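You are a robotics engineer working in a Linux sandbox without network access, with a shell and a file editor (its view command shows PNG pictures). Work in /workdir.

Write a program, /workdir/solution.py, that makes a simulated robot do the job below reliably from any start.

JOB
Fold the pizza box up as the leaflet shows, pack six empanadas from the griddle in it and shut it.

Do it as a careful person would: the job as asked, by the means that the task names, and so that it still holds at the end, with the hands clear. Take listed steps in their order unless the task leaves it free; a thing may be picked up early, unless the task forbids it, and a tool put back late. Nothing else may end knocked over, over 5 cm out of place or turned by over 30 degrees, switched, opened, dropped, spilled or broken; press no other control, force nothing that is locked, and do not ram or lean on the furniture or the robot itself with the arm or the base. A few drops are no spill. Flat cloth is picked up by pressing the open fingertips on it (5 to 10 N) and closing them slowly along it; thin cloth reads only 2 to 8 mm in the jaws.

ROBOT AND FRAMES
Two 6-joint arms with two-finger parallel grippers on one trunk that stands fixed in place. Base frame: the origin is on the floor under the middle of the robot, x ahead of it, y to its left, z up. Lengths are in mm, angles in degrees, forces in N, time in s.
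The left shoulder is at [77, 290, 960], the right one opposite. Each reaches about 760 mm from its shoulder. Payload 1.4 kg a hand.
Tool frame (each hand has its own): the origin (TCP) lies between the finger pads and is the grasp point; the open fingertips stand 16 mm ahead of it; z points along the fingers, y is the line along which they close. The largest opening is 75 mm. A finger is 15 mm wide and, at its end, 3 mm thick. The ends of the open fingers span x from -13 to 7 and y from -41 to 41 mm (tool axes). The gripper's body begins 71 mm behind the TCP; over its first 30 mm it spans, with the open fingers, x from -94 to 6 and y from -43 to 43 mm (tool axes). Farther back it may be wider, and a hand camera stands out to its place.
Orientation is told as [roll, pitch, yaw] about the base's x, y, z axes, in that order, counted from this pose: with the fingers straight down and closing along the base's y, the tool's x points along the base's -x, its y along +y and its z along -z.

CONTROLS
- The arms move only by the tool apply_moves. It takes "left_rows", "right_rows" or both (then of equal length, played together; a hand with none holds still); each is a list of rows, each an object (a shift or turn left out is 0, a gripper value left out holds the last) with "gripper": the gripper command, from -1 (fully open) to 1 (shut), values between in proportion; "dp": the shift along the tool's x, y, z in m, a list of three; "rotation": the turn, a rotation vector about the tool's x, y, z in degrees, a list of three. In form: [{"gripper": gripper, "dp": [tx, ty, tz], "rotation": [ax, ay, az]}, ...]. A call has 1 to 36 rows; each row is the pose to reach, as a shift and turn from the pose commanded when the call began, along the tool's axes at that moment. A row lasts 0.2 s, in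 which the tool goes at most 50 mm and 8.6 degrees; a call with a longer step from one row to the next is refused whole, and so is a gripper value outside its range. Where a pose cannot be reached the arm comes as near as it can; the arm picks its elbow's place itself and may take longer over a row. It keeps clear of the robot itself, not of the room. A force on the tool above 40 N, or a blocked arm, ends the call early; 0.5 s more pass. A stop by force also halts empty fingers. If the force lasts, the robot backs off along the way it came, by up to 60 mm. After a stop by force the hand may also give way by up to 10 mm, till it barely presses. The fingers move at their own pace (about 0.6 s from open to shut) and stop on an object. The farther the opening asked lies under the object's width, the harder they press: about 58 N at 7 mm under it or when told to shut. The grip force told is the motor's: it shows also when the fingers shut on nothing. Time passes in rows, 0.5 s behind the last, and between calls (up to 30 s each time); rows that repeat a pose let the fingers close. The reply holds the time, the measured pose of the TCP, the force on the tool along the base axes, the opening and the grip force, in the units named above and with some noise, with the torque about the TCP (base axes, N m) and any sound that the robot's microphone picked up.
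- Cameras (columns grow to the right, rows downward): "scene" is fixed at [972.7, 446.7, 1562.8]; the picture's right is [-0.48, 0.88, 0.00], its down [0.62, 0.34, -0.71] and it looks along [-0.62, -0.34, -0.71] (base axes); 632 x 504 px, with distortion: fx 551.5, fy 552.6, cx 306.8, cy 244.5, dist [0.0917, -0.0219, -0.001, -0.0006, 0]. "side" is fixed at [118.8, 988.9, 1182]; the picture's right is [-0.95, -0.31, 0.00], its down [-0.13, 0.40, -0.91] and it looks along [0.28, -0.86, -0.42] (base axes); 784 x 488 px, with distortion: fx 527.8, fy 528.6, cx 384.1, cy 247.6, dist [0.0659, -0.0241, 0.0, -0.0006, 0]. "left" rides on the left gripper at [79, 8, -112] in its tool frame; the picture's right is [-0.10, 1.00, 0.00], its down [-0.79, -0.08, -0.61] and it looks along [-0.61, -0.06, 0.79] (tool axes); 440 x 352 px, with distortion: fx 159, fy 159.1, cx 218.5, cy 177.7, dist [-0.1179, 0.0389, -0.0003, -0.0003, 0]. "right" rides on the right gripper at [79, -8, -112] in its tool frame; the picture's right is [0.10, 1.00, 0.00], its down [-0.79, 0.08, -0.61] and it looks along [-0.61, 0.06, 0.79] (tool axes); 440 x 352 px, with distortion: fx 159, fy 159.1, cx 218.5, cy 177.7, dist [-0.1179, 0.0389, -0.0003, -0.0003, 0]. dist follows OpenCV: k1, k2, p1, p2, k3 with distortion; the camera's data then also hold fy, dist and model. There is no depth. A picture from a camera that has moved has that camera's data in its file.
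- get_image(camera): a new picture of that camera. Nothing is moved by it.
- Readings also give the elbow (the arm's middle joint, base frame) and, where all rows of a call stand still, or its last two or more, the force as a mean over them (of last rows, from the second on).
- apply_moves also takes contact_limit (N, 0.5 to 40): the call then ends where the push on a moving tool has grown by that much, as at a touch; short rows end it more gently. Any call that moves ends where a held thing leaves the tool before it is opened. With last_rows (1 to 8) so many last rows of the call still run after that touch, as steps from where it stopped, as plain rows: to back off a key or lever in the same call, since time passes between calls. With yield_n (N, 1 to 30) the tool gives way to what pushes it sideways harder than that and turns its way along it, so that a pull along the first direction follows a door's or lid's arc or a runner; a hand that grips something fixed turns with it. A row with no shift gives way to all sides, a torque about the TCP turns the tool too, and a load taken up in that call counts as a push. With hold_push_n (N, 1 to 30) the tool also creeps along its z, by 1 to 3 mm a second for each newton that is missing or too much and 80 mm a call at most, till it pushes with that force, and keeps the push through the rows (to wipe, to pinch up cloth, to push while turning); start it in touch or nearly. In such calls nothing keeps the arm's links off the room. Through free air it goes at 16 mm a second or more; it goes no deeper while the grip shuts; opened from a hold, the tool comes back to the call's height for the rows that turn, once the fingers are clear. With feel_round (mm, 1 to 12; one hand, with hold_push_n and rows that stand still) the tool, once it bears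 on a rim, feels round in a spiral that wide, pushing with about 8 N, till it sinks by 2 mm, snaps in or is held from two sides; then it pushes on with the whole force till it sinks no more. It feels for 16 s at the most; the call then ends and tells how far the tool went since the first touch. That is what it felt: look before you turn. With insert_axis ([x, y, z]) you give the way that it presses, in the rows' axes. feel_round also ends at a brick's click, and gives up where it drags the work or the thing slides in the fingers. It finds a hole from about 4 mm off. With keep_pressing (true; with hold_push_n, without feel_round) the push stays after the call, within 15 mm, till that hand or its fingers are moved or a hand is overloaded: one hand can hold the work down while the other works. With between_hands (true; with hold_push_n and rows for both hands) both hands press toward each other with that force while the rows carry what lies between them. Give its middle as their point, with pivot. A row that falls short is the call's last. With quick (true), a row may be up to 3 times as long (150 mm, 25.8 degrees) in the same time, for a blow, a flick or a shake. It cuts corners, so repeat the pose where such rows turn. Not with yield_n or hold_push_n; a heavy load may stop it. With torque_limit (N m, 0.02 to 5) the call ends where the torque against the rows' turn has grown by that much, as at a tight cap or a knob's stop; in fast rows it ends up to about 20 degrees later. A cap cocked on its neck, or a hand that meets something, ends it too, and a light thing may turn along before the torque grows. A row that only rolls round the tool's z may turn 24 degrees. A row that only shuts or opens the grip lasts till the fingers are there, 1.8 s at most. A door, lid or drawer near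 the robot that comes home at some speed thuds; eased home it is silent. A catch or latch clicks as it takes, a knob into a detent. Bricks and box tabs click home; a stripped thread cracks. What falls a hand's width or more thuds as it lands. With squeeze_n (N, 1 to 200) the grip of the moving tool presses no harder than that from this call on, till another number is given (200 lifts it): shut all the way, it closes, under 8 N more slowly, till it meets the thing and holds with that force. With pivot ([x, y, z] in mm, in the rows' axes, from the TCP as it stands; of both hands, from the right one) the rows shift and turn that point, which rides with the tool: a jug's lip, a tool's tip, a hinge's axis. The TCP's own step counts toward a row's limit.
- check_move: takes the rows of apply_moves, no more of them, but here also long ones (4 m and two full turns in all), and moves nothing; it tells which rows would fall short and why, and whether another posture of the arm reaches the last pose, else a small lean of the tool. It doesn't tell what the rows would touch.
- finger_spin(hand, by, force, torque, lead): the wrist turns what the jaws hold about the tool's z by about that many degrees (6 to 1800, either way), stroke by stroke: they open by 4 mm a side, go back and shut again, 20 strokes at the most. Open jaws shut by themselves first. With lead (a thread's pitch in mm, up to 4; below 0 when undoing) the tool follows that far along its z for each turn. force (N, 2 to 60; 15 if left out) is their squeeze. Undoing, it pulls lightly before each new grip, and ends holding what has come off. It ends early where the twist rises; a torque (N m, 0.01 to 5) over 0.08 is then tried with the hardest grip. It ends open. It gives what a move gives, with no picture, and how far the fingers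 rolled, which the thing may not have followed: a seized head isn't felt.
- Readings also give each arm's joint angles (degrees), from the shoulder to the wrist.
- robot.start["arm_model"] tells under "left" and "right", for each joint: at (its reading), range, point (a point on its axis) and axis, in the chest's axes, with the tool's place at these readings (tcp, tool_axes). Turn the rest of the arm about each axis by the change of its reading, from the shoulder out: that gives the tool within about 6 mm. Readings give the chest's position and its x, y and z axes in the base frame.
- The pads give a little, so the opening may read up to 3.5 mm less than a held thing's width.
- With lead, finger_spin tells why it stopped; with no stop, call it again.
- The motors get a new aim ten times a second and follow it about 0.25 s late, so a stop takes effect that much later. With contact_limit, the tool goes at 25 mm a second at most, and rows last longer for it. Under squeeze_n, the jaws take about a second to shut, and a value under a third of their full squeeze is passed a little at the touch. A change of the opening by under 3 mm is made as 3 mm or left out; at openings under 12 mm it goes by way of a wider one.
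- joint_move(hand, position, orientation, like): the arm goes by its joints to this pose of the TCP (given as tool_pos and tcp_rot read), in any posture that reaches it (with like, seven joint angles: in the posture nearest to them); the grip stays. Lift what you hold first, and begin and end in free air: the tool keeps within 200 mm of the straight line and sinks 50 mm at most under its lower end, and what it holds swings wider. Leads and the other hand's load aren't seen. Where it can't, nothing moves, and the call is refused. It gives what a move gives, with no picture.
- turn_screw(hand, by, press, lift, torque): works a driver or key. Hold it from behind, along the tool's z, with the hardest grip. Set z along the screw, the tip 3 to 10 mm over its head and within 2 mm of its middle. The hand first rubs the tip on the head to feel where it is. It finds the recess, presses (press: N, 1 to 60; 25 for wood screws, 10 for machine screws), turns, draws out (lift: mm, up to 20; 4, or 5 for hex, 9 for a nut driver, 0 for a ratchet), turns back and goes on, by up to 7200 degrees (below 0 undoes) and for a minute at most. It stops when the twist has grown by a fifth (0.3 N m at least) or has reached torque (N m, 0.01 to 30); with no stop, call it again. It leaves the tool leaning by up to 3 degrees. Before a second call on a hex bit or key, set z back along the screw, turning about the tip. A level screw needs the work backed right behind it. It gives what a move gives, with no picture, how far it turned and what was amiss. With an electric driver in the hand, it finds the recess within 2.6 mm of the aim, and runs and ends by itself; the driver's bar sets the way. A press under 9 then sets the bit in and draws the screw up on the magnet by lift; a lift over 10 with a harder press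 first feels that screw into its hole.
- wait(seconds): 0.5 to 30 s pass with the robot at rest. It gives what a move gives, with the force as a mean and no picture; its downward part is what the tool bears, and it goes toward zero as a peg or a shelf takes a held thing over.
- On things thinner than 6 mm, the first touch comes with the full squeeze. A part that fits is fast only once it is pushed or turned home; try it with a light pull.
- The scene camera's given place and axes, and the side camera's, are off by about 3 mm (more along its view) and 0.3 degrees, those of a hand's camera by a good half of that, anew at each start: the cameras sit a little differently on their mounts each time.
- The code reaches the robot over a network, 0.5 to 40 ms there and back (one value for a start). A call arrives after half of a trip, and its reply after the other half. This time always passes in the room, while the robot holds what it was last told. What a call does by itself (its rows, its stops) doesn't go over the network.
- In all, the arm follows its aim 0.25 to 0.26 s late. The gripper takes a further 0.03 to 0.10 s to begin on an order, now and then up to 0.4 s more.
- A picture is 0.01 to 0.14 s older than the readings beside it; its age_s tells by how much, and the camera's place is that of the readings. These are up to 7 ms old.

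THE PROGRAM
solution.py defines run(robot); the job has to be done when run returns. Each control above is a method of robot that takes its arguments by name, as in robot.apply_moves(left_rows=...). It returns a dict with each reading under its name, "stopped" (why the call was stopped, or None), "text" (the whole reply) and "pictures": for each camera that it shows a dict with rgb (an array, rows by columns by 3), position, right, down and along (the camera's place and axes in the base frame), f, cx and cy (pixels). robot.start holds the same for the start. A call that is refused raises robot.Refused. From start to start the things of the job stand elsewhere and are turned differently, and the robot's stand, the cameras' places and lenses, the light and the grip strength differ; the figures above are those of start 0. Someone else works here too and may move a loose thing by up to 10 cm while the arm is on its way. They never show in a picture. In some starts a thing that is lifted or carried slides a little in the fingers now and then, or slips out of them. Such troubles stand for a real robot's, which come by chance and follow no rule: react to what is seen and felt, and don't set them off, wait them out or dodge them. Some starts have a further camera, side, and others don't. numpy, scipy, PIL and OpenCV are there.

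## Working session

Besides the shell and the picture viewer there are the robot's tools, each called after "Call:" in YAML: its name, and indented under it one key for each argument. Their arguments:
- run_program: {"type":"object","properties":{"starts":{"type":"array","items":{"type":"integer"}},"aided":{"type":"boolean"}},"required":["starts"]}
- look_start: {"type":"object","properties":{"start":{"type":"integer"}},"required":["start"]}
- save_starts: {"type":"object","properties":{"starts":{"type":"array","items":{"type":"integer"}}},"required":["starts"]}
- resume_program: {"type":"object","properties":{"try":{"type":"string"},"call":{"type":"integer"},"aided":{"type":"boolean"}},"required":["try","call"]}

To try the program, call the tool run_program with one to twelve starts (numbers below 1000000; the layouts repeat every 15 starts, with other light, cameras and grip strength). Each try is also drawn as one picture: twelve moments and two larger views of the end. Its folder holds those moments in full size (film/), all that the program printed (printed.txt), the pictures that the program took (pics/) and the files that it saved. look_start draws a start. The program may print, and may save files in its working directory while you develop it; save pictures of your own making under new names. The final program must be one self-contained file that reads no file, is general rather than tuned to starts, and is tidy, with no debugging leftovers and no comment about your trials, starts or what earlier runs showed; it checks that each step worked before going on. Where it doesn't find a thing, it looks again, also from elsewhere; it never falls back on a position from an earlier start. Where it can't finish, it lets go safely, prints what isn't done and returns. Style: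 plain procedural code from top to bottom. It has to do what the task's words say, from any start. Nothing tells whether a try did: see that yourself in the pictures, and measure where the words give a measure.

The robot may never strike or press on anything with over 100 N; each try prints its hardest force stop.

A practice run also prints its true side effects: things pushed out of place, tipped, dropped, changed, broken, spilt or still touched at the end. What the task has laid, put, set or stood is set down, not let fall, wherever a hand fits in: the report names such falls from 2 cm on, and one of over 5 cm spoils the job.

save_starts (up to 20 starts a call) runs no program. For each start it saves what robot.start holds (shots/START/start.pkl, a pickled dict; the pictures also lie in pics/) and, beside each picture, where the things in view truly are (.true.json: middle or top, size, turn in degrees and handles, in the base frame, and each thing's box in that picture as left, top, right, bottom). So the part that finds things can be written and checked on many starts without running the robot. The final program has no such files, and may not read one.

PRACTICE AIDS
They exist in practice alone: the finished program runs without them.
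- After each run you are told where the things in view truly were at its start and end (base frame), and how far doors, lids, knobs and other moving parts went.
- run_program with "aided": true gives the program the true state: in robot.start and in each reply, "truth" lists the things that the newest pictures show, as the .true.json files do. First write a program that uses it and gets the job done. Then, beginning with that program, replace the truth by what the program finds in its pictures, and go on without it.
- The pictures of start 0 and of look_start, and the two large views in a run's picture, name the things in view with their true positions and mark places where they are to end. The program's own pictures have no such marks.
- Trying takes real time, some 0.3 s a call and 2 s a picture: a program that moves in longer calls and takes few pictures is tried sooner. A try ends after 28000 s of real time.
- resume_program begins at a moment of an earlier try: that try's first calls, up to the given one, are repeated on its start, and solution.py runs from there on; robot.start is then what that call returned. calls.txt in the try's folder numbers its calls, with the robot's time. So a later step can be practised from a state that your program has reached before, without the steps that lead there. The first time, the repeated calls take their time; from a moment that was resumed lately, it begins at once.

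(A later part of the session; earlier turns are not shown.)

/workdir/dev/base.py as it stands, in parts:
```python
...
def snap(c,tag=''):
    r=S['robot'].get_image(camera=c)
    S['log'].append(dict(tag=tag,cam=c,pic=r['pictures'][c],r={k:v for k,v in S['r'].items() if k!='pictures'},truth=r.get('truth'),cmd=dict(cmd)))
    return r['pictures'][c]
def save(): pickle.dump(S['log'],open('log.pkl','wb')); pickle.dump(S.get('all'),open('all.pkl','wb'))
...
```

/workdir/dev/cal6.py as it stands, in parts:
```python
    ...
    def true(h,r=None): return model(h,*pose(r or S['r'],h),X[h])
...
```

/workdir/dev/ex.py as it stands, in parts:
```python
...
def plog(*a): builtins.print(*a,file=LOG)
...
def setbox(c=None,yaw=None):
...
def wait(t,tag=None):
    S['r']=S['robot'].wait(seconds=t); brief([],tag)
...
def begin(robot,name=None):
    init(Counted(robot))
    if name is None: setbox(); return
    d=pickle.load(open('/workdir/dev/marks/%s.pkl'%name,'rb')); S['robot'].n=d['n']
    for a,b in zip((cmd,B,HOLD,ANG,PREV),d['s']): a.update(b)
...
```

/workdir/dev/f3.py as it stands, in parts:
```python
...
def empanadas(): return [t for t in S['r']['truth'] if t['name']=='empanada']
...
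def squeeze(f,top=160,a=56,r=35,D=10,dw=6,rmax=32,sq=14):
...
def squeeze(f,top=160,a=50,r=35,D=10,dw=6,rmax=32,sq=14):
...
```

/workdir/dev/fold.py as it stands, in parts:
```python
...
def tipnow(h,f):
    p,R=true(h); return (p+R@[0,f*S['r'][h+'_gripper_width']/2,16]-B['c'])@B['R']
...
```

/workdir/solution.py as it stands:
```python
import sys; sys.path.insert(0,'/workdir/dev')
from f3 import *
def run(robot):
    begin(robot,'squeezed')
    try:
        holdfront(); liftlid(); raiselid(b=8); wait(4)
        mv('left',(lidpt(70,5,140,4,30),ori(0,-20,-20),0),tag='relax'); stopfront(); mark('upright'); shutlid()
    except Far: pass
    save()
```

```bash
cd /workdir
cat runs/077_start6/log.txt | cut -c1-260; cat runs/076_start6/log.txt | cut -c1-260 | head -30; sed -n 1,20p runs/076_start6/solution.py
```

```text
0 43.0:42.9/0.1 42.4:42.2/0.9 41.8:40.3/3.1 41.2:41.4/0.1 41.2:41.4/0.0 41.2:41.4/0.1 40.6:40.3/0.0 40.6:40.3/0.1 40.6:40.3/0.0 40.0:40.3/0.0
1 43.0:43.3/0.0 42.4:42.2/0.1 41.8:42.2/0.1 41.2:41.4/0.3 41.2:41.6/0.8 41.2:41.6/0.5 40.6:40.7/1.3 40.6:39.2/5.8 40.6:40.5/1.9 40.0:38.9/5.0
   (left the tool, row 4)
2 43.0:42.9/0.0 42.4:42.2/0.8 41.8:40.3/3.8 41.2:39.8/4.8 41.2:41.4/2.0 41.2:41.1/0.0 40.6:40.9/0.1 40.6:40.9/0.0 40.6:40.9/0.0 40.0:39.8/0.1
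   (left the tool, row 3)
   (left the tool, row 2)
3 43.0:42.9/0.3 42.4:42.0/0.7 41.8:40.3/4.1 41.2:40.0/5.4 41.2:41.4/2.1 41.2:40.3/4.7 40.6:40.7/3.5 40.6:39.6/6.5 40.6:39.6/6.2 40.0:40.3/4.8
   (left the tool, row 4)
   (left the tool, row 3)
   (left the tool, row 3)
4 43.0:43.3/0.0 42.4:42.5/0.5 41.8:41.8/1.3 41.2:41.1/2.5 41.2:41.6/2.3 41.2:39.8/5.2 40.6:39.8/6.0 40.6:39.6/6.4 40.6:40.9/2.2 40.0:39.4/8.4
   (left the tool, row 3)
   (left the tool, row 3)
   (left the tool, row 4)
5 43.0:43.3/0.1 42.4:42.5/0.5 41.8:41.8/1.6 41.2:41.1/2.6 41.2:41.4/2.0 41.2:39.8/5.3 40.6:39.6/6.4 40.6:40.9/2.4 40.6:39.8/5.3 40.0:40.5/3.0 39.4:39.4/8.2 38.8:39.6/7.0 38.2:38.3/10.0
0 1.8 41.4/2.0>41.4/1.4 39.6/6.0>32.8/15.0 33.2/3.1>33.2/3.3 33.0/9.3>31.9/6.9 31.5/8.6>31.5/6.3 31.0/8.9>31.0/6.4 31.2/4.9>31.2/5.2 31.5/4.8>31.5/5.0 31.9/3.3>31.9/3.2 31.2/5.2>31.2/5.9
1 1.3 41.6/2.2>41.6/1.8 41.8/2.3>41.8/1.1 39.2/9.7>38.7/4.9 40.0/1.9>40.0/1.8 38.9/4.4>38.9/4.7 40.3/2.2>40.3/1.7 39.8/2.1>39.6/2.6 39.4/3.6>39.4/3.8 38.5/5.3>38.5/5.9 39.4/3.7>39.4/4.0
2 1.5 41.6/1.5>41.6/2.1 41.8/1.6>41.8/1.4 41.1/2.4>41.1/3.0 40.0/3.9>40.3/4.4 40.7/3.0>40.7/2.9 40.5/3.3>40.5/3.1 39.2/8.8>33.0/14.0 34.1/4.8>34.1/5.0 34.8/3.0>34.8/3.4 34.1/5.3>34.1/5.3
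3 1.6 42.0/0.8>42.0/0.5 40.7/3.0>40.7/3.0 38.9/9.7>35.9/6.0 36.5/4.2>36.5/3.7 37.2/2.9>37.2/2.5 36.7/4.0>36.7/3.6 36.5/4.1>36.5/3.9 37.0/3.1>37.0/3.3 37.4/1.9>37.4/2.1 37.0/2.5>37.0/3.0
4 1.5 41.1/1.9>41.4/2.2 42.5/0.9>42.5/0.7 41.8/2.0>41.8/1.7 41.8/1.3>41.8/1.4 41.1/2.0>41.1/1.9 40.3/4.3>40.3/4.3 40.3/4.4>40.0/4.5 40.0/4.4>40.0/4.4 36.3/4.3>35.2/7.1 35.0/8.6>35.0/6.6
5 1.7 41.4/1.8>41.4/2.3 39.6/6.8>33.2/15.0 35.4/2.3>35.4/2.7 35.0/3.1>35.0/2.7 34.8/3.7>34.8/3.8 36.1/0.7>36.1/0.8 35.4/1.6>35.4/2.2 34.5/4.6>34.5/4.4 35.0/3.1>35.0/3.0 34.8/4.0>34.8/3.7
import sys; sys.path.insert(0,'/workdir/dev')
from f3 import *
def run(robot):
    begin(robot); h='right'; setbox([0,0],0)
    try:
        mv('left',([350,300,200],ori(0),75))
        for k,(x,y,a) in enumerate(((565,-129,4),(563,-207,-3),(462,-127,-4),(460,-205,5),(359,-125,3),(358,-203,-6))):
            R=ori(a,0,-30); P=np.array([x+4,y,8.]); F=[]
            mv(h,(P+[0,0,50],R,60),squeeze_n=2); mv(h,(P,R,60),step=15)
            for sq,w in((1,60),(1,52),(2,60),(2,52),(2,56),(2,49),(3,60),(3,52),(3,56),(3,49)):
                mv(h,*[(P,R,w)]*2,squeeze_n=sq); t=S['r']['clock']; mv(h,(P,R,0,0,1)); a=(S['r'][h+'_gripper_width'],S['r'][h+'_grasp_force'],round(S['r']['clock']-t,1)); wait(1.5)
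                F.append('%.1f/%.1f>%.1f/%.1f'%(*a[:2],S['r'][h+'_gripper_width'],S['r'][h+'_grasp_force']))
            plog(k,a[2],*F); mv(h,*[(P,R,60)]*2,(P+[0,0,50],R,60))
    except Far: pass
    save()
```

```bash
cd /workdir && cat runs/077_start6/printed.txt | tail -5; ls runs/077_start6/film runs/077_start6/pics | head -40; python3 - <<'E'
import json
t=json.load(open('shots/6/pics/000_right.true.json')) if __import__('os').path.exists('shots/6/pics/000_right.true.json') else None
import glob
print(glob.glob('shots/6/*/*')[:12])
for f in glob.glob('shots/6/**/*side*.true.json',recursive=True):
    d=json.load(open(f)); d=d if isinstance(d,list) else d.get('things',d)
    for x in d:
        if 'empan' in str(x.get('name')): print(x)
E
```

```text
runs/077_start6/film:
00_0s.png
01_11s.png
02_29s.png
03_43s.png
04_56s.png
05_74s.png
06_87s.png
07_104s.png
08_117s.png
09_131s.png
10_156s.png
11_166s.png

runs/077_start6/pics:
000_left.json
000_left.png
000_right.json
000_right.png
000_scene.json
000_scene.png
000_side.json
000_side.png
['shots/6/pics/000_scene.png', 'shots/6/pics/000_left.json', 'shots/6/pics/000_left.png', 'shots/6/pics/000_side.true.json', 'shots/6/pics/000_scene.json', 'shots/6/pics/000_scene.true.json', 'shots/6/pics/000_right.true.json', 'shots/6/pics/000_right.png', 'shots/6/pics/000_left.true.json', 'shots/6/pics/000_side.json', 'shots/6/pics/000_right.json', 'shots/6/pics/000_side.png']
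{'name': 'empanada', 'centre': [358.0, -203.0, 757.0], 'size': [83.0, 43.0, 27.0], 'yaw': -6.0, 'tilt': 0, 'foot_top_z': [744.0, 771.0], 'box': [391, 407, 479, 455]}
{'name': 'empanada', 'centre': [460.0, -205.0, 757.0], 'size': [83.0, 43.0, 27.0], 'yaw': 5.0, 'tilt': 0, 'foot_top_z': [744.0, 771.0], 'box': [487, 383, 561, 429]}
{'name': 'empanada', 'centre': [359.0, -125.0, 757.0], 'size': [83.0, 43.0, 27.0], 'yaw': 3.0, 'tilt': 0, 'foot_top_z': [744.0, 771.0], 'box': [353, 377, 430, 419]}
{'name': 'empanada', 'centre': [563.0, -207.0, 757.0], 'size': [83.0, 43.0, 27.0], 'yaw': -3.0, 'tilt': 0, 'foot_top_z': [744.0, 771.0], 'box': [564, 365, 637, 404]}
{'name': 'empanada', 'centre': [462.0, -127.0, 757.0], 'size': [83.0, 43.0, 27.0], 'yaw': -4.0, 'tilt': 0, 'foot_top_z': [744.0, 771.0], 'box': [439, 358, 511, 395]}
{'name': 'empanada', 'centre': [565.0, -129.0, 757.0], 'size': [83.0, 43.0, 27.0], 'yaw': 4.0, 'tilt': 0, 'foot_top_z': [744.0, 771.0], 'box': [515, 342, 579, 376]}
```

```bash
cd /workdir && cat > solution.py <<'E'
import sys; sys.path.insert(0,'/workdir/dev')
from f3 import *
def run(robot):
    begin(robot); h='right'; setbox([0,0],0)
    def rd(): return '%.1f/%.1f'%(S['r'][h+'_gripper_width'],S['r'][h+'_grasp_force'])
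    try:
        mv('left',([350,300,200],ori(0),75))
        for k,(x,y,a) in enumerate(((565,-129,4),(563,-207,-3),(462,-127,-4),(460,-205,5),(359,-125,3),(358,-203,-6))):
            R=ori(a,0,-30); P=np.array([x+4,y,8.]); F=[]
            mv(h,(P+[0,0,50],R,60),squeeze_n=200); mv(h,(P,R,60),step=15)
            seq=([42]*3,[42]*3,[47,46,45,44,43,42,42],[42]*3,[42]*3,[42]*3)[k]
            if k==3: mv(h,(P,R,60),squeeze_n=3)
            for i in range(12 if k!=4 else 6):
                mv(h,*[(P,R,(48,60,48,48,48,45.2)[k])]*3); o=S['r'][h+'_gripper_width']
                mv(h,*[(P,R,w-(k==4)*i*1.5) for w in seq]); F.append('%.1f>'%o+rd())
            snap(h); wait(.5)
            plog(k,*F); plog([(e['centre'],e['size'],e['yaw'],e['tilt']) for e in empanadas() if np.hypot(e['centre'][0]-x,e['centre'][1]-y)<30])
            mv(h,*[(P,R,60)]*2,(P+[0,0,50],R,60)); snap(h)
    except Far: pass
    save()
E
```

```text
(no output)
```

Call:
run_program:
  starts: [6]
  aided: true

```text
start 6: the program ran to its end; ended at 216 s after 171 calls; force stops 0; side effects: wj empanada1 broken; wj empanada2 broken; wj empanada5 broken; wj empanada6 broken; picture: runs/080_start6/film.png
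truly, at the start (base frame, mm): pizza box middle [408.0, 156.0, 741.0], turned 8.0 degrees; empanada middle [358.0, -203.0, 757.0], turned -6.0 degrees; pizza box inside top [408.0, 158.0, 743.0], turned 8.0 degrees; empanada middle [460.0, -205.0, 757.0], turned 5.0 degrees; empanada middle [359.0, -125.0, 757.0], turned 3.0 degrees; empanada middle [563.0, -207.0, 757.0], turned -3.0 degrees; empanada middle [462.0, -127.0, 757.0], turned -4.0 degrees; empanada middle [565.0, -129.0, 757.0], turned 4.0 degrees; pizza box left side middle [283.0, 138.0, 741.0], turned to 0.0 degrees (shut 90.0, open 0.0); pizza box left front ear middle [301.0, 12.0, 741.0], turned to -0.0 degrees (shut 90.0, open 0.0); pizza box front wall middle [427.0, 30.0, 741.0], turned to -0.0 degrees (shut 90.0, open 0.0); pizza box wall top middle [431.0, 2.0, 741.0], turned to -0.0 degrees (shut 90.0, open 0.0); pizza box inner wall middle [435.0, -27.0, 741.0], turned to 0.0 degrees (shut 90.0, open 0.0); pizza box left back ear middle [265.0, 263.0, 741.0], turned to 0.0 degrees (shut 90.0, open 0.0); pizza box back wall middle [390.0, 282.0, 741.0], turned to -0.0 degrees (shut 90.0, open 0.0); griddle middle [461.0, -168.0, 745.0], turned -91.0 degrees
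truly, at the end (base frame, mm): pizza box middle [408.0, 156.0, 741.0], turned 8.0 degrees; empanada middle [418.0, -158.0, 757.0], turned -11.0 degrees; pizza box inside top [408.0, 158.0, 743.0], turned 8.0 degrees; empanada middle [454.0, -206.0, 757.0], turned 20.0 degrees; empanada middle [359.0, -122.0, 757.0], turned 4.0 degrees; empanada middle [564.0, -206.0, 757.0], turned -3.0 degrees; empanada middle [565.0, -132.0, 757.0], turned 4.0 degrees; empanada middle [358.0, -201.0, 757.0], turned -7.0 degrees; griddle middle [461.0, -169.0, 745.0], turned -91.0 degrees; pizza box inner wall middle [435.0, -27.0, 741.0], turned to 0.0 degrees (shut 90.0, open 0.0); pizza box back wall middle [390.0, 282.0, 741.0], turned to -0.0 degrees (shut 90.0, open 0.0); pizza box wall top middle [431.0, 2.0, 741.0], turned to -0.0 degrees (shut 90.0, open 0.0); pizza box left front ear middle [301.0, 12.0, 741.0], turned to -0.0 degrees (shut 90.0, open 0.0); pizza box left back ear middle [265.0, 263.0, 741.0], turned to 0.0 degrees (shut 90.0, open 0.0); pizza box lid middle [373.0, 403.0, 741.0], turned to 0.0 degrees (shut 90.0, open 0.0); pizza box left lid wing middle [256.0, 390.0, 741.0], turned to 0.0 degrees (shut 90.0, open 0.0)
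truly, parts that move: pizza box left side turns from 90 (shut) to 0 (open) degrees: 0 at the start, 0 to 0 on the way, 0 at the end; pizza box left front ear turns from 90 (shut) to 0 (open) degrees: -0 at the start, -0 to -0 on the way, -0 at the end; pizza box front wall turns from 90 (shut) to 0 (open) degrees: -0 at the start, -0 to -0 on the way, -0 at the end; pizza box wall top turns from 90 (shut) to 0 (open) degrees: -0 at the start, -0 to -0 on the way, -0 at the end; pizza box inner wall turns from 90 (shut) to 0 (open) degrees: 0 at the start, 0 to 0 on the way, 0 at the end; pizza box left back ear turns from 90 (shut) to 0 (open) degrees: 0 at the start, 0 to 0 on the way, 0 at the end; pizza box back wall turns from 90 (shut) to 0 (open) degrees: -0 at the start, -0 to -0 on the way, -0 at the end; pizza box lid turns from 90 (shut) to 0 (open) degrees: 0 at the start, 0 to 0 on the way, 0 at the end
```

```bash
cd /workdir && ./lg 60 260 | grep -v 'left the tool'
```

```text
/workdir/runs/080_start6/
0 48.0>42.2/1.4 48.2>41.8/0.0 47.7>41.8/0.2 47.7>41.8/0.0 47.7>41.8/0.0 47.7>41.8/0.1 47.7>41.8/0.0 47.7>41.8/0.1 47.7>41.8/0.0 47.7>41.8/0.1 47.7>41.8/0.1 47.7>41.8/0.0
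[([565.0, -131.0, 757.0], [83.0, 43.0, 27.0], 4.0, 0)]
1 59.8>42.0/0.3 60.1>42.2/0.7 60.3>41.8/0.1 59.8>41.8/0.1 59.8>41.8/0.2 59.8>41.8/0.0 59.8>41.8/0.1 59.8>41.8/0.1 59.8>41.8/0.0 59.8>41.8/0.0 59.8>41.8/0.1 59.8>41.8/0.2
[([564.0, -206.0, 757.0], [83.0, 43.0, 27.0], -3.0, 0)]
2 48.0>41.8/0.0 48.0>41.8/0.2 48.0>41.8/0.1 47.7>41.8/0.0 47.7>41.8/0.0 47.7>41.8/0.1 47.7>41.8/0.1 47.7>41.8/0.4 47.7>41.8/0.1 47.7>41.8/0.0 47.7>41.8/0.1 47.7>41.8/0.1
[]
3 46.6>40.7/0.2 47.7>41.8/0.3 47.7>40.7/0.1 47.7>40.7/0.0 47.7>41.8/0.0 48.0>42.0/0.2 48.0>42.0/0.6 48.0>42.0/0.0 48.2>42.2/0.1 48.2>42.2/0.0 48.2>42.2/0.1 48.2>42.2/0.9
[([454.0, -206.0, 757.0], [83.0, 43.0, 27.0], 20.0, 0)]
4 48.2>42.5/0.9 48.4>40.9/2.9 47.7>39.8/5.6 47.7>38.1/0.0 48.0>36.1/0.0 48.0>33.0/4.7
[([359.0, -122.0, 757.0], [83.0, 43.0, 27.0], 4.0, 0)]
5 45.1>42.0/1.4 45.1>42.2/1.4 45.3>41.8/0.0 44.9>41.8/0.0 44.9>41.8/0.0 44.9>41.8/0.0 44.9>41.8/0.1 44.9>41.8/0.0 44.9>41.8/0.1 44.9>41.8/0.0 44.9>41.8/0.0 44.9>41.8/0.1
[([358.0, -201.0, 757.0], [83.0, 43.0, 27.0], -7.0, 0)]
```

```bash
cd /workdir && ls runs/080_start6/pics/*right.png; python3 - <<'E'
import cv2,glob,numpy as np
fs=sorted(glob.glob('/workdir/runs/080_start6/pics/*right.png'))[1:]
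ims=[cv2.resize(cv2.imread(f)[110:260,145:295],None,fx=2,fy=2,interpolation=cv2.INTER_CUBIC) for f in fs]
cv2.imwrite('/tmp/m.png',np.vstack([np.hstack(ims[0::2]),np.hstack(ims[1::2])]))
E
```

```text
runs/080_start6/pics/000_right.png
runs/080_start6/pics/034_right.png
runs/080_start6/pics/038_right.png
runs/080_start6/pics/071_right.png
runs/080_start6/pics/075_right.png
runs/080_start6/pics/109_right.png
runs/080_start6/pics/112_right.png
runs/080_start6/pics/144_right.png
runs/080_start6/pics/148_right.png
runs/080_start6/pics/166_right.png
runs/080_start6/pics/169_right.png
runs/080_start6/pics/199_right.png
runs/080_start6/pics/202_right.png
```

View /tmp/m.png

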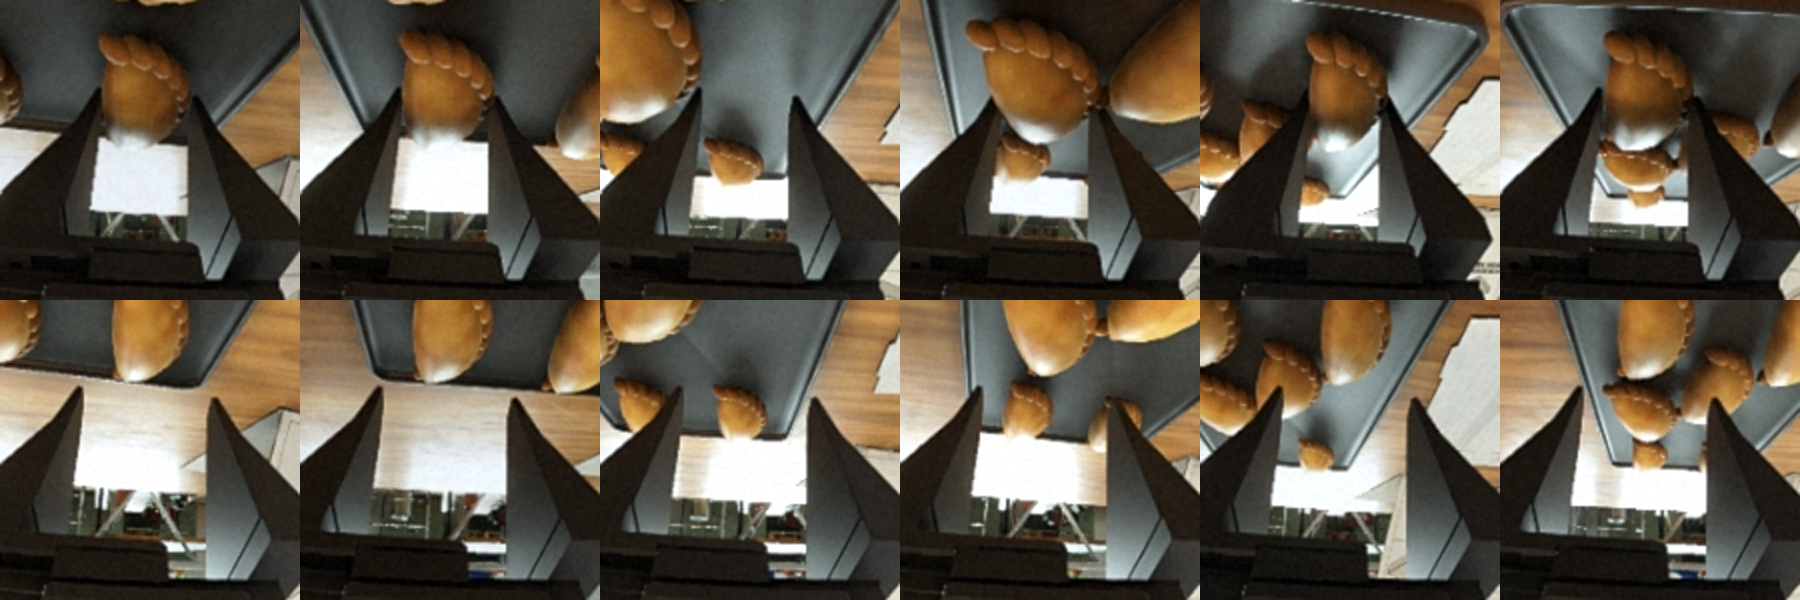

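```bash
cd /workdir && cat > solution.py <<'E'
import sys; sys.path.insert(0,'/workdir/dev')
from f3 import *
def run(robot):
    begin(robot); h='right'; setbox([0,0],0)
    def rd(): return '%.1f/%.1f'%(S['r'][h+'_gripper_width'],S['r'][h+'_grasp_force'])
    try:
        mv('left',([350,300,200],ori(0),75))
        for k,(x,y,a) in enumerate(((565,-129,4),(563,-207,-3),(462,-127,-4),(460,-205,5),(359,-125,3),(358,-203,-6))):
            R=ori(a,0,-30); P=np.array([x+4,y,(12,8,10,10,12,12.)[k]]); F=[]
            mv(h,(P+[0,0,50],R,60),squeeze_n=200); snap(h); wait(.5)
            if not [e for e in empanadas() if np.hypot(e['centre'][0]-x,e['centre'][1]-y)<6]: plog(k,'moved'); continue
            if k not in(2,3): mv(h,(P,R,60),step=15)
            for i in range(12):
                if k==0: mv(h,*[(P,R,48)]*3); mv(h,*[(P,R,42)]*3)
                if k==1: mv(h,*[(P,R,50)]*3); mv(h,*[(P,R,44 if i<10 else 42)]*3)
                if k in(2,3):
                    w=(41,40)[k-2]; mv(h,*[(P,R,50)]*2*(i>0),(P+[0,0,30],R,50)); mv(h,*[(P+[0,0,30],R,w)]*2); F.append('|'+rd()); mv(h,(P+[0,0,8],R,w),step=5); F.append(rd()); mv(h,(P,R,w),step=4); F.append('z%.0f'%tipnow(h,0)[2])
                    if i>5: break
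                if k==4: mv(h,*[(P,R,60)]*2,squeeze_n=4); mv(h,(P,R,0,0,1))
                if k==5: mv(h,*[(P,R,45.2)]*2,*[(P,R,41.2)]*3)
                F.append(rd())
            plog(k,*F)
            mv(h,*[(P,R,60)]*2,(P+[0,0,50],R,60))
    except Far: pass
    save()
E
```

```text
(no output)
```

Call:
run_program:
  starts: [6]
  aided: true

```text
start 6: the program ran to its end; ended at 226 s after 169 calls; force stops 0; side effects: wj empanada2 broken; wj empanada5 broken; picture: runs/081_start6/film.png
truly, at the start (base frame, mm): pizza box middle [408.0, 156.0, 741.0], turned 8.0 degrees; empanada middle [358.0, -203.0, 757.0], turned -6.0 degrees; pizza box inside top [408.0, 158.0, 743.0], turned 8.0 degrees; empanada middle [460.0, -205.0, 757.0], turned 5.0 degrees; empanada middle [359.0, -125.0, 757.0], turned 3.0 degrees; empanada middle [563.0, -207.0, 757.0], turned -3.0 degrees; empanada middle [462.0, -127.0, 757.0], turned -4.0 degrees; empanada middle [565.0, -129.0, 757.0], turned 4.0 degrees; pizza box left side middle [283.0, 138.0, 741.0], turned to 0.0 degrees (shut 90.0, open 0.0); pizza box left front ear middle [301.0, 12.0, 741.0], turned to -0.0 degrees (shut 90.0, open 0.0); pizza box front wall middle [427.0, 30.0, 741.0], turned to -0.0 degrees (shut 90.0, open 0.0); pizza box wall top middle [431.0, 2.0, 741.0], turned to -0.0 degrees (shut 90.0, open 0.0); pizza box inner wall middle [435.0, -27.0, 741.0], turned to 0.0 degrees (shut 90.0, open 0.0); pizza box left back ear middle [265.0, 263.0, 741.0], turned to 0.0 degrees (shut 90.0, open 0.0); pizza box back wall middle [390.0, 282.0, 741.0], turned to -0.0 degrees (shut 90.0, open 0.0); griddle middle [461.0, -168.0, 745.0], turned -91.0 degrees
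truly, at the end (base frame, mm): pizza box middle [408.0, 156.0, 741.0], turned 8.0 degrees; empanada middle [358.0, -201.0, 757.0], turned -7.0 degrees; pizza box inside top [408.0, 158.0, 743.0], turned 8.0 degrees; empanada middle [482.0, -202.0, 757.0], turned 6.0 degrees; empanada middle [359.0, -123.0, 757.0], turned 3.0 degrees; empanada middle [565.0, -206.0, 757.0], turned -2.0 degrees; empanada middle [478.0, -125.0, 757.0], turned -5.0 degrees; empanada middle [565.0, -130.0, 757.0], turned 4.0 degrees; griddle middle [461.0, -168.0, 745.0], turned -91.0 degrees; pizza box inner wall middle [435.0, -27.0, 741.0], turned to 0.0 degrees (shut 90.0, open 0.0); pizza box back wall middle [390.0, 282.0, 741.0], turned to -0.0 degrees (shut 90.0, open 0.0); pizza box wall top middle [431.0, 2.0, 741.0], turned to -0.0 degrees (shut 90.0, open 0.0); pizza box left front ear middle [301.0, 12.0, 741.0], turned to -0.0 degrees (shut 90.0, open 0.0); pizza box left back ear middle [265.0, 263.0, 741.0], turned to 0.0 degrees (shut 90.0, open 0.0); pizza box lid middle [373.0, 403.0, 741.0], turned to 0.0 degrees (shut 90.0, open 0.0); pizza box left lid wing middle [256.0, 390.0, 741.0], turned to 0.0 degrees (shut 90.0, open 0.0)
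truly, parts that move: pizza box left side turns from 90 (shut) to 0 (open) degrees: 0 at the start, 0 to 0 on the way, 0 at the end; pizza box left front ear turns from 90 (shut) to 0 (open) degrees: -0 at the start, -0 to -0 on the way, -0 at the end; pizza box front wall turns from 90 (shut) to 0 (open) degrees: -0 at the start, -0 to -0 on the way, -0 at the end; pizza box wall top turns from 90 (shut) to 0 (open) degrees: -0 at the start, -0 to -0 on the way, -0 at the end; pizza box inner wall turns from 90 (shut) to 0 (open) degrees: 0 at the start, 0 to 0 on the way, 0 at the end; pizza box left back ear turns from 90 (shut) to 0 (open) degrees: 0 at the start, 0 to 0 on the way, 0 at the end; pizza box back wall turns from 90 (shut) to 0 (open) degrees: -0 at the start, -0 to -0 on the way, -0 at the end; pizza box lid turns from 90 (shut) to 0 (open) degrees: 0 at the start, 0 to 0 on the way, 0 at the end
```

```bash
cd /workdir && ./lg 60 400 | grep -v 'left the tool'
```

```text
/workdir/runs/081_start6/
0 42.2/0.8 41.8/0.0 41.8/0.1 41.8/0.0 41.8/0.0 41.8/0.1 41.8/0.1 41.8/0.0 41.8/0.0 41.8/0.0 41.8/0.0 41.8/0.2
1 43.8/0.1 43.8/0.6 43.8/0.1 43.8/0.2 43.8/0.0 43.8/0.2 43.8/0.0 43.8/0.0 43.8/0.0 43.8/0.5 42.0/1.0 42.2/0.9
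2 |41.1/0.0 41.1/0.0 z20 41.4/0.6 |41.1/0.1 41.4/0.1 z20 41.4/0.3 |41.4/0.0 41.4/0.1 z21 40.7/0.4 |40.7/0.0 40.7/0.3 z20 40.9/1.1 |40.7/0.1 40.7/0.0 z19 40.9/1.0 |40.9/0.0 40.9/0.0 z17 40.9/0.2 |40.9/0.0 40.9/0.0 z16
3 |40.0/0.0 40.0/0.1 z20 40.3/1.4 |40.0/0.1 40.0/0.1 z21 40.3/0.2 |40.3/0.0 40.3/0.2 z20 39.8/0.2 |39.8/0.0 39.8/0.0 z14 39.8/0.5 |39.8/0.0 39.8/0.1 z14 39.8/0.0 |39.8/0.1 39.8/0.1 z13 39.8/0.2 |39.8/0.1 39.8/0.0 z13
4 38.9/9.5 38.9/9.9 38.9/9.7 38.9/9.9 38.9/9.8 38.9/10.1 38.9/9.8 38.9/9.6 38.9/10.1 38.9/9.7 38.9/9.6 38.9/10.0
5 41.4/2.4 39.8/5.5 41.1/2.2 41.4/0.0 41.4/0.0 41.4/0.1 41.4/0.1 41.4/0.0 41.4/0.0 41.4/0.1 41.4/0.1 41.4/0.0
```

```bash
cd /workdir && cat > solution.py <<'E'
import sys; sys.path.insert(0,'/workdir/dev')
from f3 import *
def run(robot):
    begin(robot); h='right'; setbox([0,0],0)
    def g(w,n=1,**k):
        t=S['r']['clock']; r=S['r']=robot.apply_moves(right_rows=[dict(gripper=1-w/37.5)]*n,**k); return '%.1f/%.1f(%.1f)'%(r[h+'_gripper_width'],r[h+'_grasp_force'],r['clock']-t)
    def w8(t):
        r=S['r']=robot.wait(seconds=t); return '>%.1f/%.1f'%(r[h+'_gripper_width'],r[h+'_grasp_force'])
    for sq in(200,7,4,2,1):
        for to in(40.5,20,0):
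            F=[]
            for i in range(3): g(60,squeeze_n=sq); F.append(g(to)+w8(1))
            plog(sq,to,*F)
    mv('left',([350,300,200],ori(0),75))
    for k,(x,y,a) in enumerate(((565,-129,4),(563,-207,-3),(462,-127,-4),(460,-205,5),(359,-125,3),(358,-203,-6))):
        R=ori(a,0,-30); P=np.array([x+4,y,10.]); F=[]
        mv(h,(P+[0,0,50],R,60),squeeze_n=200); snap(h); wait(.5)
        if not [e for e in empanadas() if np.hypot(e['centre'][0]-x,e['centre'][1]-y)<6]: plog(k,'moved'); continue
        mv(h,(P,R,60),step=15); sq,to=((4,0),(4,40.5),(1,40.5),(7,40.5),(1,0),(2,39.5))[k]
        for i in range(10): g(60,squeeze_n=sq); F.append(g(to)+w8(1.5))
        plog(k,sq,to,*F)
        mv(h,*[(P,R,60)]*2,(P+[0,0,50],R,60))
E
```

```text
(no output)
```

Call:
run_program:
  starts: [6]
  aided: true

```text
start 6: the program ran to its end; ended at 562 s after 346 calls; force stops 0; side effects: wj empanada3 broken; wj empanada4 broken; wj empanada5 broken; picture: runs/082_start6/film.png
truly, at the start (base frame, mm): pizza box middle [408.0, 156.0, 741.0], turned 8.0 degrees; empanada middle [358.0, -203.0, 757.0], turned -6.0 degrees; pizza box inside top [408.0, 158.0, 743.0], turned 8.0 degrees; empanada middle [460.0, -205.0, 757.0], turned 5.0 degrees; empanada middle [359.0, -125.0, 757.0], turned 3.0 degrees; empanada middle [563.0, -207.0, 757.0], turned -3.0 degrees; empanada middle [462.0, -127.0, 757.0], turned -4.0 degrees; empanada middle [565.0, -129.0, 757.0], turned 4.0 degrees; pizza box left side middle [283.0, 138.0, 741.0], turned to 0.0 degrees (shut 90.0, open 0.0); pizza box left front ear middle [301.0, 12.0, 741.0], turned to -0.0 degrees (shut 90.0, open 0.0); pizza box front wall middle [427.0, 30.0, 741.0], turned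 to -0.0 degrees (shut 90.0, open 0.0); pizza box wall top middle [431.0, 2.0, 741.0], turned to -0.0 degrees (shut 90.0, open 0.0); pizza box inner wall middle [435.0, -27.0, 741.0], turned to 0.0 degrees (shut 90.0, open 0.0); pizza box left back ear middle [265.0, 263.0, 741.0], turned to 0.0 degrees (shut 90.0, open 0.0); pizza box back wall middle [390.0, 282.0, 741.0], turned to -0.0 degrees (shut 90.0, open 0.0); griddle middle [461.0, -168.0, 745.0], turned -91.0 degrees
truly, at the end (base frame, mm): pizza box middle [408.0, 156.0, 741.0], turned 8.0 degrees; empanada middle [358.0, -203.0, 757.0], turned -6.0 degrees; pizza box inside top [408.0, 158.0, 743.0], turned 8.0 degrees; empanada middle [461.0, -205.0, 757.0], turned 4.0 degrees; empanada middle [359.0, -125.0, 757.0], turned 3.0 degrees; empanada middle [564.0, -206.0, 757.0], turned -3.0 degrees; empanada middle [463.0, -124.0, 757.0], turned -4.0 degrees; empanada middle [563.0, -130.0, 757.0], turned 4.0 degrees; griddle middle [461.0, -168.0, 745.0], turned -91.0 degrees; pizza box inner wall middle [435.0, -27.0, 741.0], turned to 0.0 degrees (shut 90.0, open 0.0); pizza box back wall middle [390.0, 282.0, 741.0], turned to -0.0 degrees (shut 90.0, open 0.0); pizza box wall top middle [431.0, 2.0, 741.0], turned to -0.0 degrees (shut 90.0, open 0.0); pizza box left front ear middle [301.0, 12.0, 741.0], turned to -0.0 degrees (shut 90.0, open 0.0); pizza box left back ear middle [265.0, 263.0, 741.0], turned to 0.0 degrees (shut 90.0, open 0.0); pizza box lid middle [373.0, 403.0, 741.0], turned to 0.0 degrees (shut 90.0, open 0.0); pizza box left lid wing middle [256.0, 390.0, 741.0], turned to 0.0 degrees (shut 90.0, open 0.0)
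truly, parts that move: pizza box left side turns from 90 (shut) to 0 (open) degrees: 0 at the start, 0 to 0 on the way, 0 at the end; pizza box left front ear turns from 90 (shut) to 0 (open) degrees: -0 at the start, -0 to -0 on the way, -0 at the end; pizza box front wall turns from 90 (shut) to 0 (open) degrees: -0 at the start, -0 to -0 on the way, -0 at the end; pizza box wall top turns from 90 (shut) to 0 (open) degrees: -0 at the start, -0 to -0 on the way, -0 at the end; pizza box inner wall turns from 90 (shut) to 0 (open) degrees: 0 at the start, 0 to 0 on the way, 0 at the end; pizza box left back ear turns from 90 (shut) to 0 (open) degrees: 0 at the start, 0 to 0 on the way, 0 at the end; pizza box back wall turns from 90 (shut) to 0 (open) degrees: -0 at the start, -0 to -0 on the way, -0 at the end; pizza box lid turns from 90 (shut) to 0 (open) degrees: 0 at the start, 0 to 0 on the way, 0 at the end
```

```bash
cd /workdir && ./lg 60 400 | grep -v 'left the tool'
```

```text
/workdir/runs/082_start6/
200 40.5 40.9/0.1(0.9)>40.9/0.0 40.9/0.1(0.9)>40.9/0.1 40.9/0.0(0.9)>40.9/0.1
200 20 20.0/0.0(1.1)>20.0/0.0 20.0/0.1(1.1)>20.0/0.0 20.0/0.1(1.1)>20.0/0.1
200 0 0.0/41.1(1.2)>0.0/41.0 0.0/44.4(1.2)>0.0/44.5 0.0/40.9(1.2)>0.0/41.1
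7 40.5 41.8/0.0(1.8)>41.8/0.1 41.8/0.0(2.0)>41.8/0.0 41.8/0.0(1.7)>41.8/0.0
7 20 19.8/0.1(3.1)>19.8/0.0 20.9/0.0(3.1)>20.9/0.1 19.8/0.0(3.1)>19.8/0.0
7 0 0.0/43.6(4.1)>0.0/44.6 0.7/0.0(4.4)>0.7/0.1 0.0/13.7(4.4)>0.0/13.4
4 40.5 40.7/0.0(1.8)>40.7/0.1 40.7/0.1(1.8)>40.7/0.1 41.6/0.1(2.0)>41.6/0.1
4 20 19.6/0.1(3.1)>19.6/0.0 19.6/0.1(3.1)>19.6/0.0 20.7/0.0(3.1)>20.7/0.1
4 0 0.0/20.0(4.3)>0.0/20.5 0.0/0.1(4.1)>0.0/0.1 0.0/44.2(4.1)>0.0/44.3
2 40.5 41.4/0.1(1.8)>41.4/0.1 41.4/0.0(1.7)>41.4/0.0 39.4/0.1(1.8)>39.4/0.1
2 20 20.5/0.0(3.2)>20.5/0.0 18.5/0.0(3.1)>18.5/0.1 19.6/0.0(3.1)>19.6/0.1
2 0 0.0/19.5(4.3)>0.0/20.3 0.0/0.1(4.3)>0.0/0.0 0.0/2.4(4.3)>0.0/1.9
1 40.5 40.9/0.1(1.7)>40.9/0.1 38.9/0.1(1.8)>38.9/0.1 40.9/0.0(1.7)>40.9/0.0
1 20 18.0/0.2(3.2)>17.8/0.0 20.5/0.1(3.2)>20.5/0.0 20.5/0.0(3.4)>20.5/0.0
1 0 0.0/44.2(4.1)>0.0/44.4 0.0/7.2(4.3)>0.0/6.8 0.0/4.8(4.3)>0.0/5.1
0 4 0 39.8/5.0(2.6)>39.8/4.9 40.3/4.0(2.0)>40.3/4.4 40.3/4.4(2.0)>40.3/4.4 40.3/4.2(2.0)>40.3/4.1 40.5/3.8(2.0)>40.5/3.8 40.5/4.2(1.9)>40.5/3.9 40.5/3.9(1.9)>40.5/4.0 40.5/4.0(1.9)>40.5/3.6 40.9/2.8(1.9)>40.9/2.7 38.9/8.9(1.9)>34.1/13.1
1 4 40.5 39.2/9.7(2.1)>39.2/9.3 40.7/12.3(1.7)>38.9/9.8 40.5/10.6(1.8)>38.9/9.5 40.5/10.9(1.8)>38.9/9.7 40.3/10.3(1.8)>38.9/9.7 40.3/4.4(1.8)>40.3/4.2 39.6/6.0(2.0)>39.6/5.8 40.0/4.6(1.8)>40.3/4.4 39.6/6.2(2.0)>39.6/6.0 40.9/2.2(1.9)>38.9/10.4
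2 1 40.5 42.0/0.7(2.0)>42.0/1.3 41.4/1.8(1.7)>41.4/1.7 41.8/1.5(1.7)>41.8/1.4 41.8/1.2(1.7)>41.8/1.2 41.4/1.9(1.7)>41.4/2.0 42.5/0.9(1.7)>42.5/0.4 40.7/0.1(2.7)>40.7/0.1 40.7/0.1(1.7)>40.7/0.1 40.7/0.1(1.7)>40.7/0.1 38.7/0.0(1.9)>38.7/0.1
3 7 40.5 39.2/4.8(1.8)>39.2/5.0 40.0/3.6(1.8)>40.0/4.1 39.6/5.3(1.8)>39.6/5.7 39.4/6.5(2.0)>39.4/6.8 40.3/4.2(1.9)>40.3/4.1 39.8/5.6(1.9)>39.8/5.6 39.6/6.2(2.2)>39.6/6.8 40.5/3.0(1.9)>40.9/0.2 40.9/0.1(1.7)>40.9/0.0 42.0/0.1(1.8)>42.0/0.1
4 1 0 41.4/1.9(2.0)>41.4/2.1 41.6/1.4(1.9)>41.6/1.1 41.8/1.0(1.8)>41.8/1.2 41.1/1.9(1.9)>41.1/1.7 42.2/0.7(1.9)>42.2/0.6 39.6/6.0(1.9)>36.1/14.6 39.2/1.0(2.1)>39.2/0.7 39.4/0.8(2.2)>39.4/0.9 38.7/2.0(2.1)>38.7/2.0 38.3/3.1(2.2)>38.3/3.6
5 2 39.5 41.6/1.6(1.9)>41.6/1.8 40.9/2.6(1.9)>40.9/2.6 41.4/1.9(1.9)>41.4/2.0 41.6/1.7(1.9)>41.6/1.5 41.1/2.2(1.9)>41.1/2.6 41.4/2.3(2.0)>41.4/2.1 40.3/3.8(2.2)>40.3/4.0 40.3/4.5(1.8)>40.3/4.9 41.6/1.4(2.0)>41.6/2.0 41.8/1.2(2.0)>41.8/1.3
```

```bash
cd /workdir
cat > solution.py <<'E'
import sys,time; sys.path.insert(0,'/workdir/dev')
from f3 import *
def run(robot):
    begin(robot); h='right'; setbox([0,0],0)
    def g(w,n=1,e=0,**k):
        r=S['r']=robot.apply_moves(right_rows=[dict(gripper=1-w/37.5,dp=[e,0,0])]*n,**k); return r
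    f=lambda r,t: '%.2f:%.1f/%.1f'%(r['clock']-t,r[h+'_gripper_width'],r[h+'_grasp_force'])
    r=robot.check_move(right_rows=[dict(dp=[0,0,0])]); plog(list(r.keys()),r['text'][:300])
    poll=(lambda: robot.check_move(right_rows=[dict(dp=[0,0,0])])) if h+'_gripper_width' in r else (lambda: robot.get_image(camera='right'))
    for e in(0,1e-4,1e-3):
        g(60,squeeze_n=2); t=S['r']['clock']; F=[f(g(0,1,e),t)]
        for i in range(8): time.sleep(.07); F.append(f(poll(),t))
        F.append(f(robot.wait(seconds=.5),t)); F.append(f(robot.wait(seconds=.5),t)); plog(e,*F)
E
```

```text
(no output)
```

Call:
run_program:
  starts: [6]
  aided: true

```text
start 6: the program crashed; ended at 6 s after 4 calls; force stops 0; side effects: none; picture: runs/083_start6/film.png
truly, at the start (base frame, mm): pizza box middle [408.0, 156.0, 741.0], turned 8.0 degrees; empanada middle [358.0, -203.0, 757.0], turned -6.0 degrees; pizza box inside top [408.0, 158.0, 743.0], turned 8.0 degrees; empanada middle [460.0, -205.0, 757.0], turned 5.0 degrees; empanada middle [359.0, -125.0, 757.0], turned 3.0 degrees; empanada middle [563.0, -207.0, 757.0], turned -3.0 degrees; empanada middle [462.0, -127.0, 757.0], turned -4.0 degrees; empanada middle [565.0, -129.0, 757.0], turned 4.0 degrees; pizza box left side middle [283.0, 138.0, 741.0], turned to 0.0 degrees (shut 90.0, open 0.0); pizza box left front ear middle [301.0, 12.0, 741.0], turned to -0.0 degrees (shut 90.0, open 0.0); pizza box front wall middle [427.0, 30.0, 741.0], turned to -0.0 degrees (shut 90.0, open 0.0); pizza box wall top middle [431.0, 2.0, 741.0], turned to -0.0 degrees (shut 90.0, open 0.0); pizza box inner wall middle [435.0, -27.0, 741.0], turned to 0.0 degrees (shut 90.0, open 0.0); pizza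 box left back ear middle [265.0, 263.0, 741.0], turned to 0.0 degrees (shut 90.0, open 0.0); pizza box back wall middle [390.0, 282.0, 741.0], turned to -0.0 degrees (shut 90.0, open 0.0); griddle middle [461.0, -168.0, 745.0], turned -91.0 degrees
truly, at the end (base frame, mm): pizza box middle [408.0, 156.0, 741.0], turned 8.0 degrees; empanada middle [358.0, -203.0, 757.0], turned -6.0 degrees; pizza box inside top [408.0, 158.0, 743.0], turned 8.0 degrees; empanada middle [460.0, -205.0, 757.0], turned 5.0 degrees; empanada middle [359.0, -125.0, 757.0], turned 3.0 degrees; empanada middle [563.0, -207.0, 757.0], turned -3.0 degrees; empanada middle [462.0, -127.0, 757.0], turned -4.0 degrees; empanada middle [565.0, -129.0, 757.0], turned 4.0 degrees; pizza box left side middle [283.0, 138.0, 741.0], turned to 0.0 degrees (shut 90.0, open 0.0); pizza box left front ear middle [301.0, 12.0, 741.0], turned to -0.0 degrees (shut 90.0, open 0.0); pizza box front wall middle [427.0, 30.0, 741.0], turned to -0.0 degrees (shut 90.0, open 0.0); pizza box wall top middle [431.0, 2.0, 741.0], turned to -0.0 degrees (shut 90.0, open 0.0); pizza box inner wall middle [435.0, -27.0, 741.0], turned to 0.0 degrees (shut 90.0, open 0.0); pizza box left back ear middle [265.0, 263.0, 741.0], turned to 0.0 degrees (shut 90.0, open 0.0); pizza box back wall middle [390.0, 282.0, 741.0], turned to -0.0 degrees (shut 90.0, open 0.0); griddle middle [461.0, -168.0, 745.0], turned -91.0 degrees
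truly, parts that move: pizza box left side turns from 90 (shut) to 0 (open) degrees: 0 at the start, 0 to 0 on the way, 0 at the end; pizza box left front ear turns from 90 (shut) to 0 (open) degrees: -0 at the start, -0 to -0 on the way, -0 at the end; pizza box front wall turns from 90 (shut) to 0 (open) degrees: -0 at the start, -0 to -0 on the way, -0 at the end; pizza box wall top turns from 90 (shut) to 0 (open) degrees: -0 at the start, -0 to -0 on the way, -0 at the end; pizza box inner wall turns from 90 (shut) to 0 (open) degrees: 0 at the start, 0 to 0 on the way, 0 at the end; pizza box left back ear turns from 90 (shut) to 0 (open) degrees: 0 at the start, 0 to 0 on the way, 0 at the end; pizza box back wall turns from 90 (shut) to 0 (open) degrees: -0 at the start, -0 to -0 on the way, -0 at the end
Traceback (most recent call last):
  File "solution.py", line 12, in run
    for i in range(8): time.sleep(.07); F.append(f(poll(),t))
                                                 ~^^^^^^^^^^
  File "solution.py", line 7, in <lambda>
    f=lambda r,t: '%.2f:%.1f/%.1f'%(r['clock']-t,r[h+'_gripper_width'],r[h+'_grasp_force'])
                                    ~^^^^^^^^^
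KeyError: 'clock'
```

```bash
cd /workdir && ./lg 60 700 | grep -v 'left the tool'
```

```text
/workdir/runs/083_start6/
['stopped', 'text', 'every row is in reach', 'truth', 'pictures'] every row is in reach
```

```bash
cd /workdir && cat > solution.py <<'E'
import sys,time; sys.path.insert(0,'/workdir/dev')
from f3 import *
def run(robot):
    begin(robot); h='right'; setbox([0,0],0)
    def g(w,n=1,e=0,**k):
        r=S['r']=robot.apply_moves(right_rows=[dict(dp=[e,0,0],**({} if w is None else dict(gripper=1-w/37.5)))]*n,**k); return r
    f=lambda r,t: '%.2f:%.1f/%.1f'%(r['clock']-t,r[h+'_gripper_width'],r[h+'_grasp_force'])
    plog(list(robot.get_image(camera='right').keys()))
    for e,sl in((0,0),(1e-4,0),(1e-3,0),(3e-3,0),(-3e-3,1),(3e-3,2)):
        g(75,squeeze_n=2); t=S['r']['clock']; F=[f(g(0,1,e),t)]; time.sleep(sl)
        for i in range(4): F.append(f(robot.wait(seconds=.5),t))
        plog(e,sl,*F)
    for sq in(2,7,8,12):
        g(75,squeeze_n=sq); t=S['r']['clock']; F=[f(g(0,1,3e-3),t)]
        F.append(f(g(None,1,-3e-3),t)); F.append(f(g(None,1,3e-3),t)); F.append(f(g(None,1,-3e-3,squeeze_n=200),t)); F.append(f(robot.wait(seconds=.5),t)); plog(sq,*F)
    for sq in(200,2):
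        g(50,squeeze_n=sq); w=50; t=S['r']['clock']; F=[]
        for d in(.5,.5,.5,.5,.5,.5,1,1,1,1,2,2,2,-1,-1,-2): w-=d; F.append('%.1f>%.1f'%(w,g(w)[h+'_gripper_width']))
        plog(sq,*F)
E
```

```text
(no output)
```

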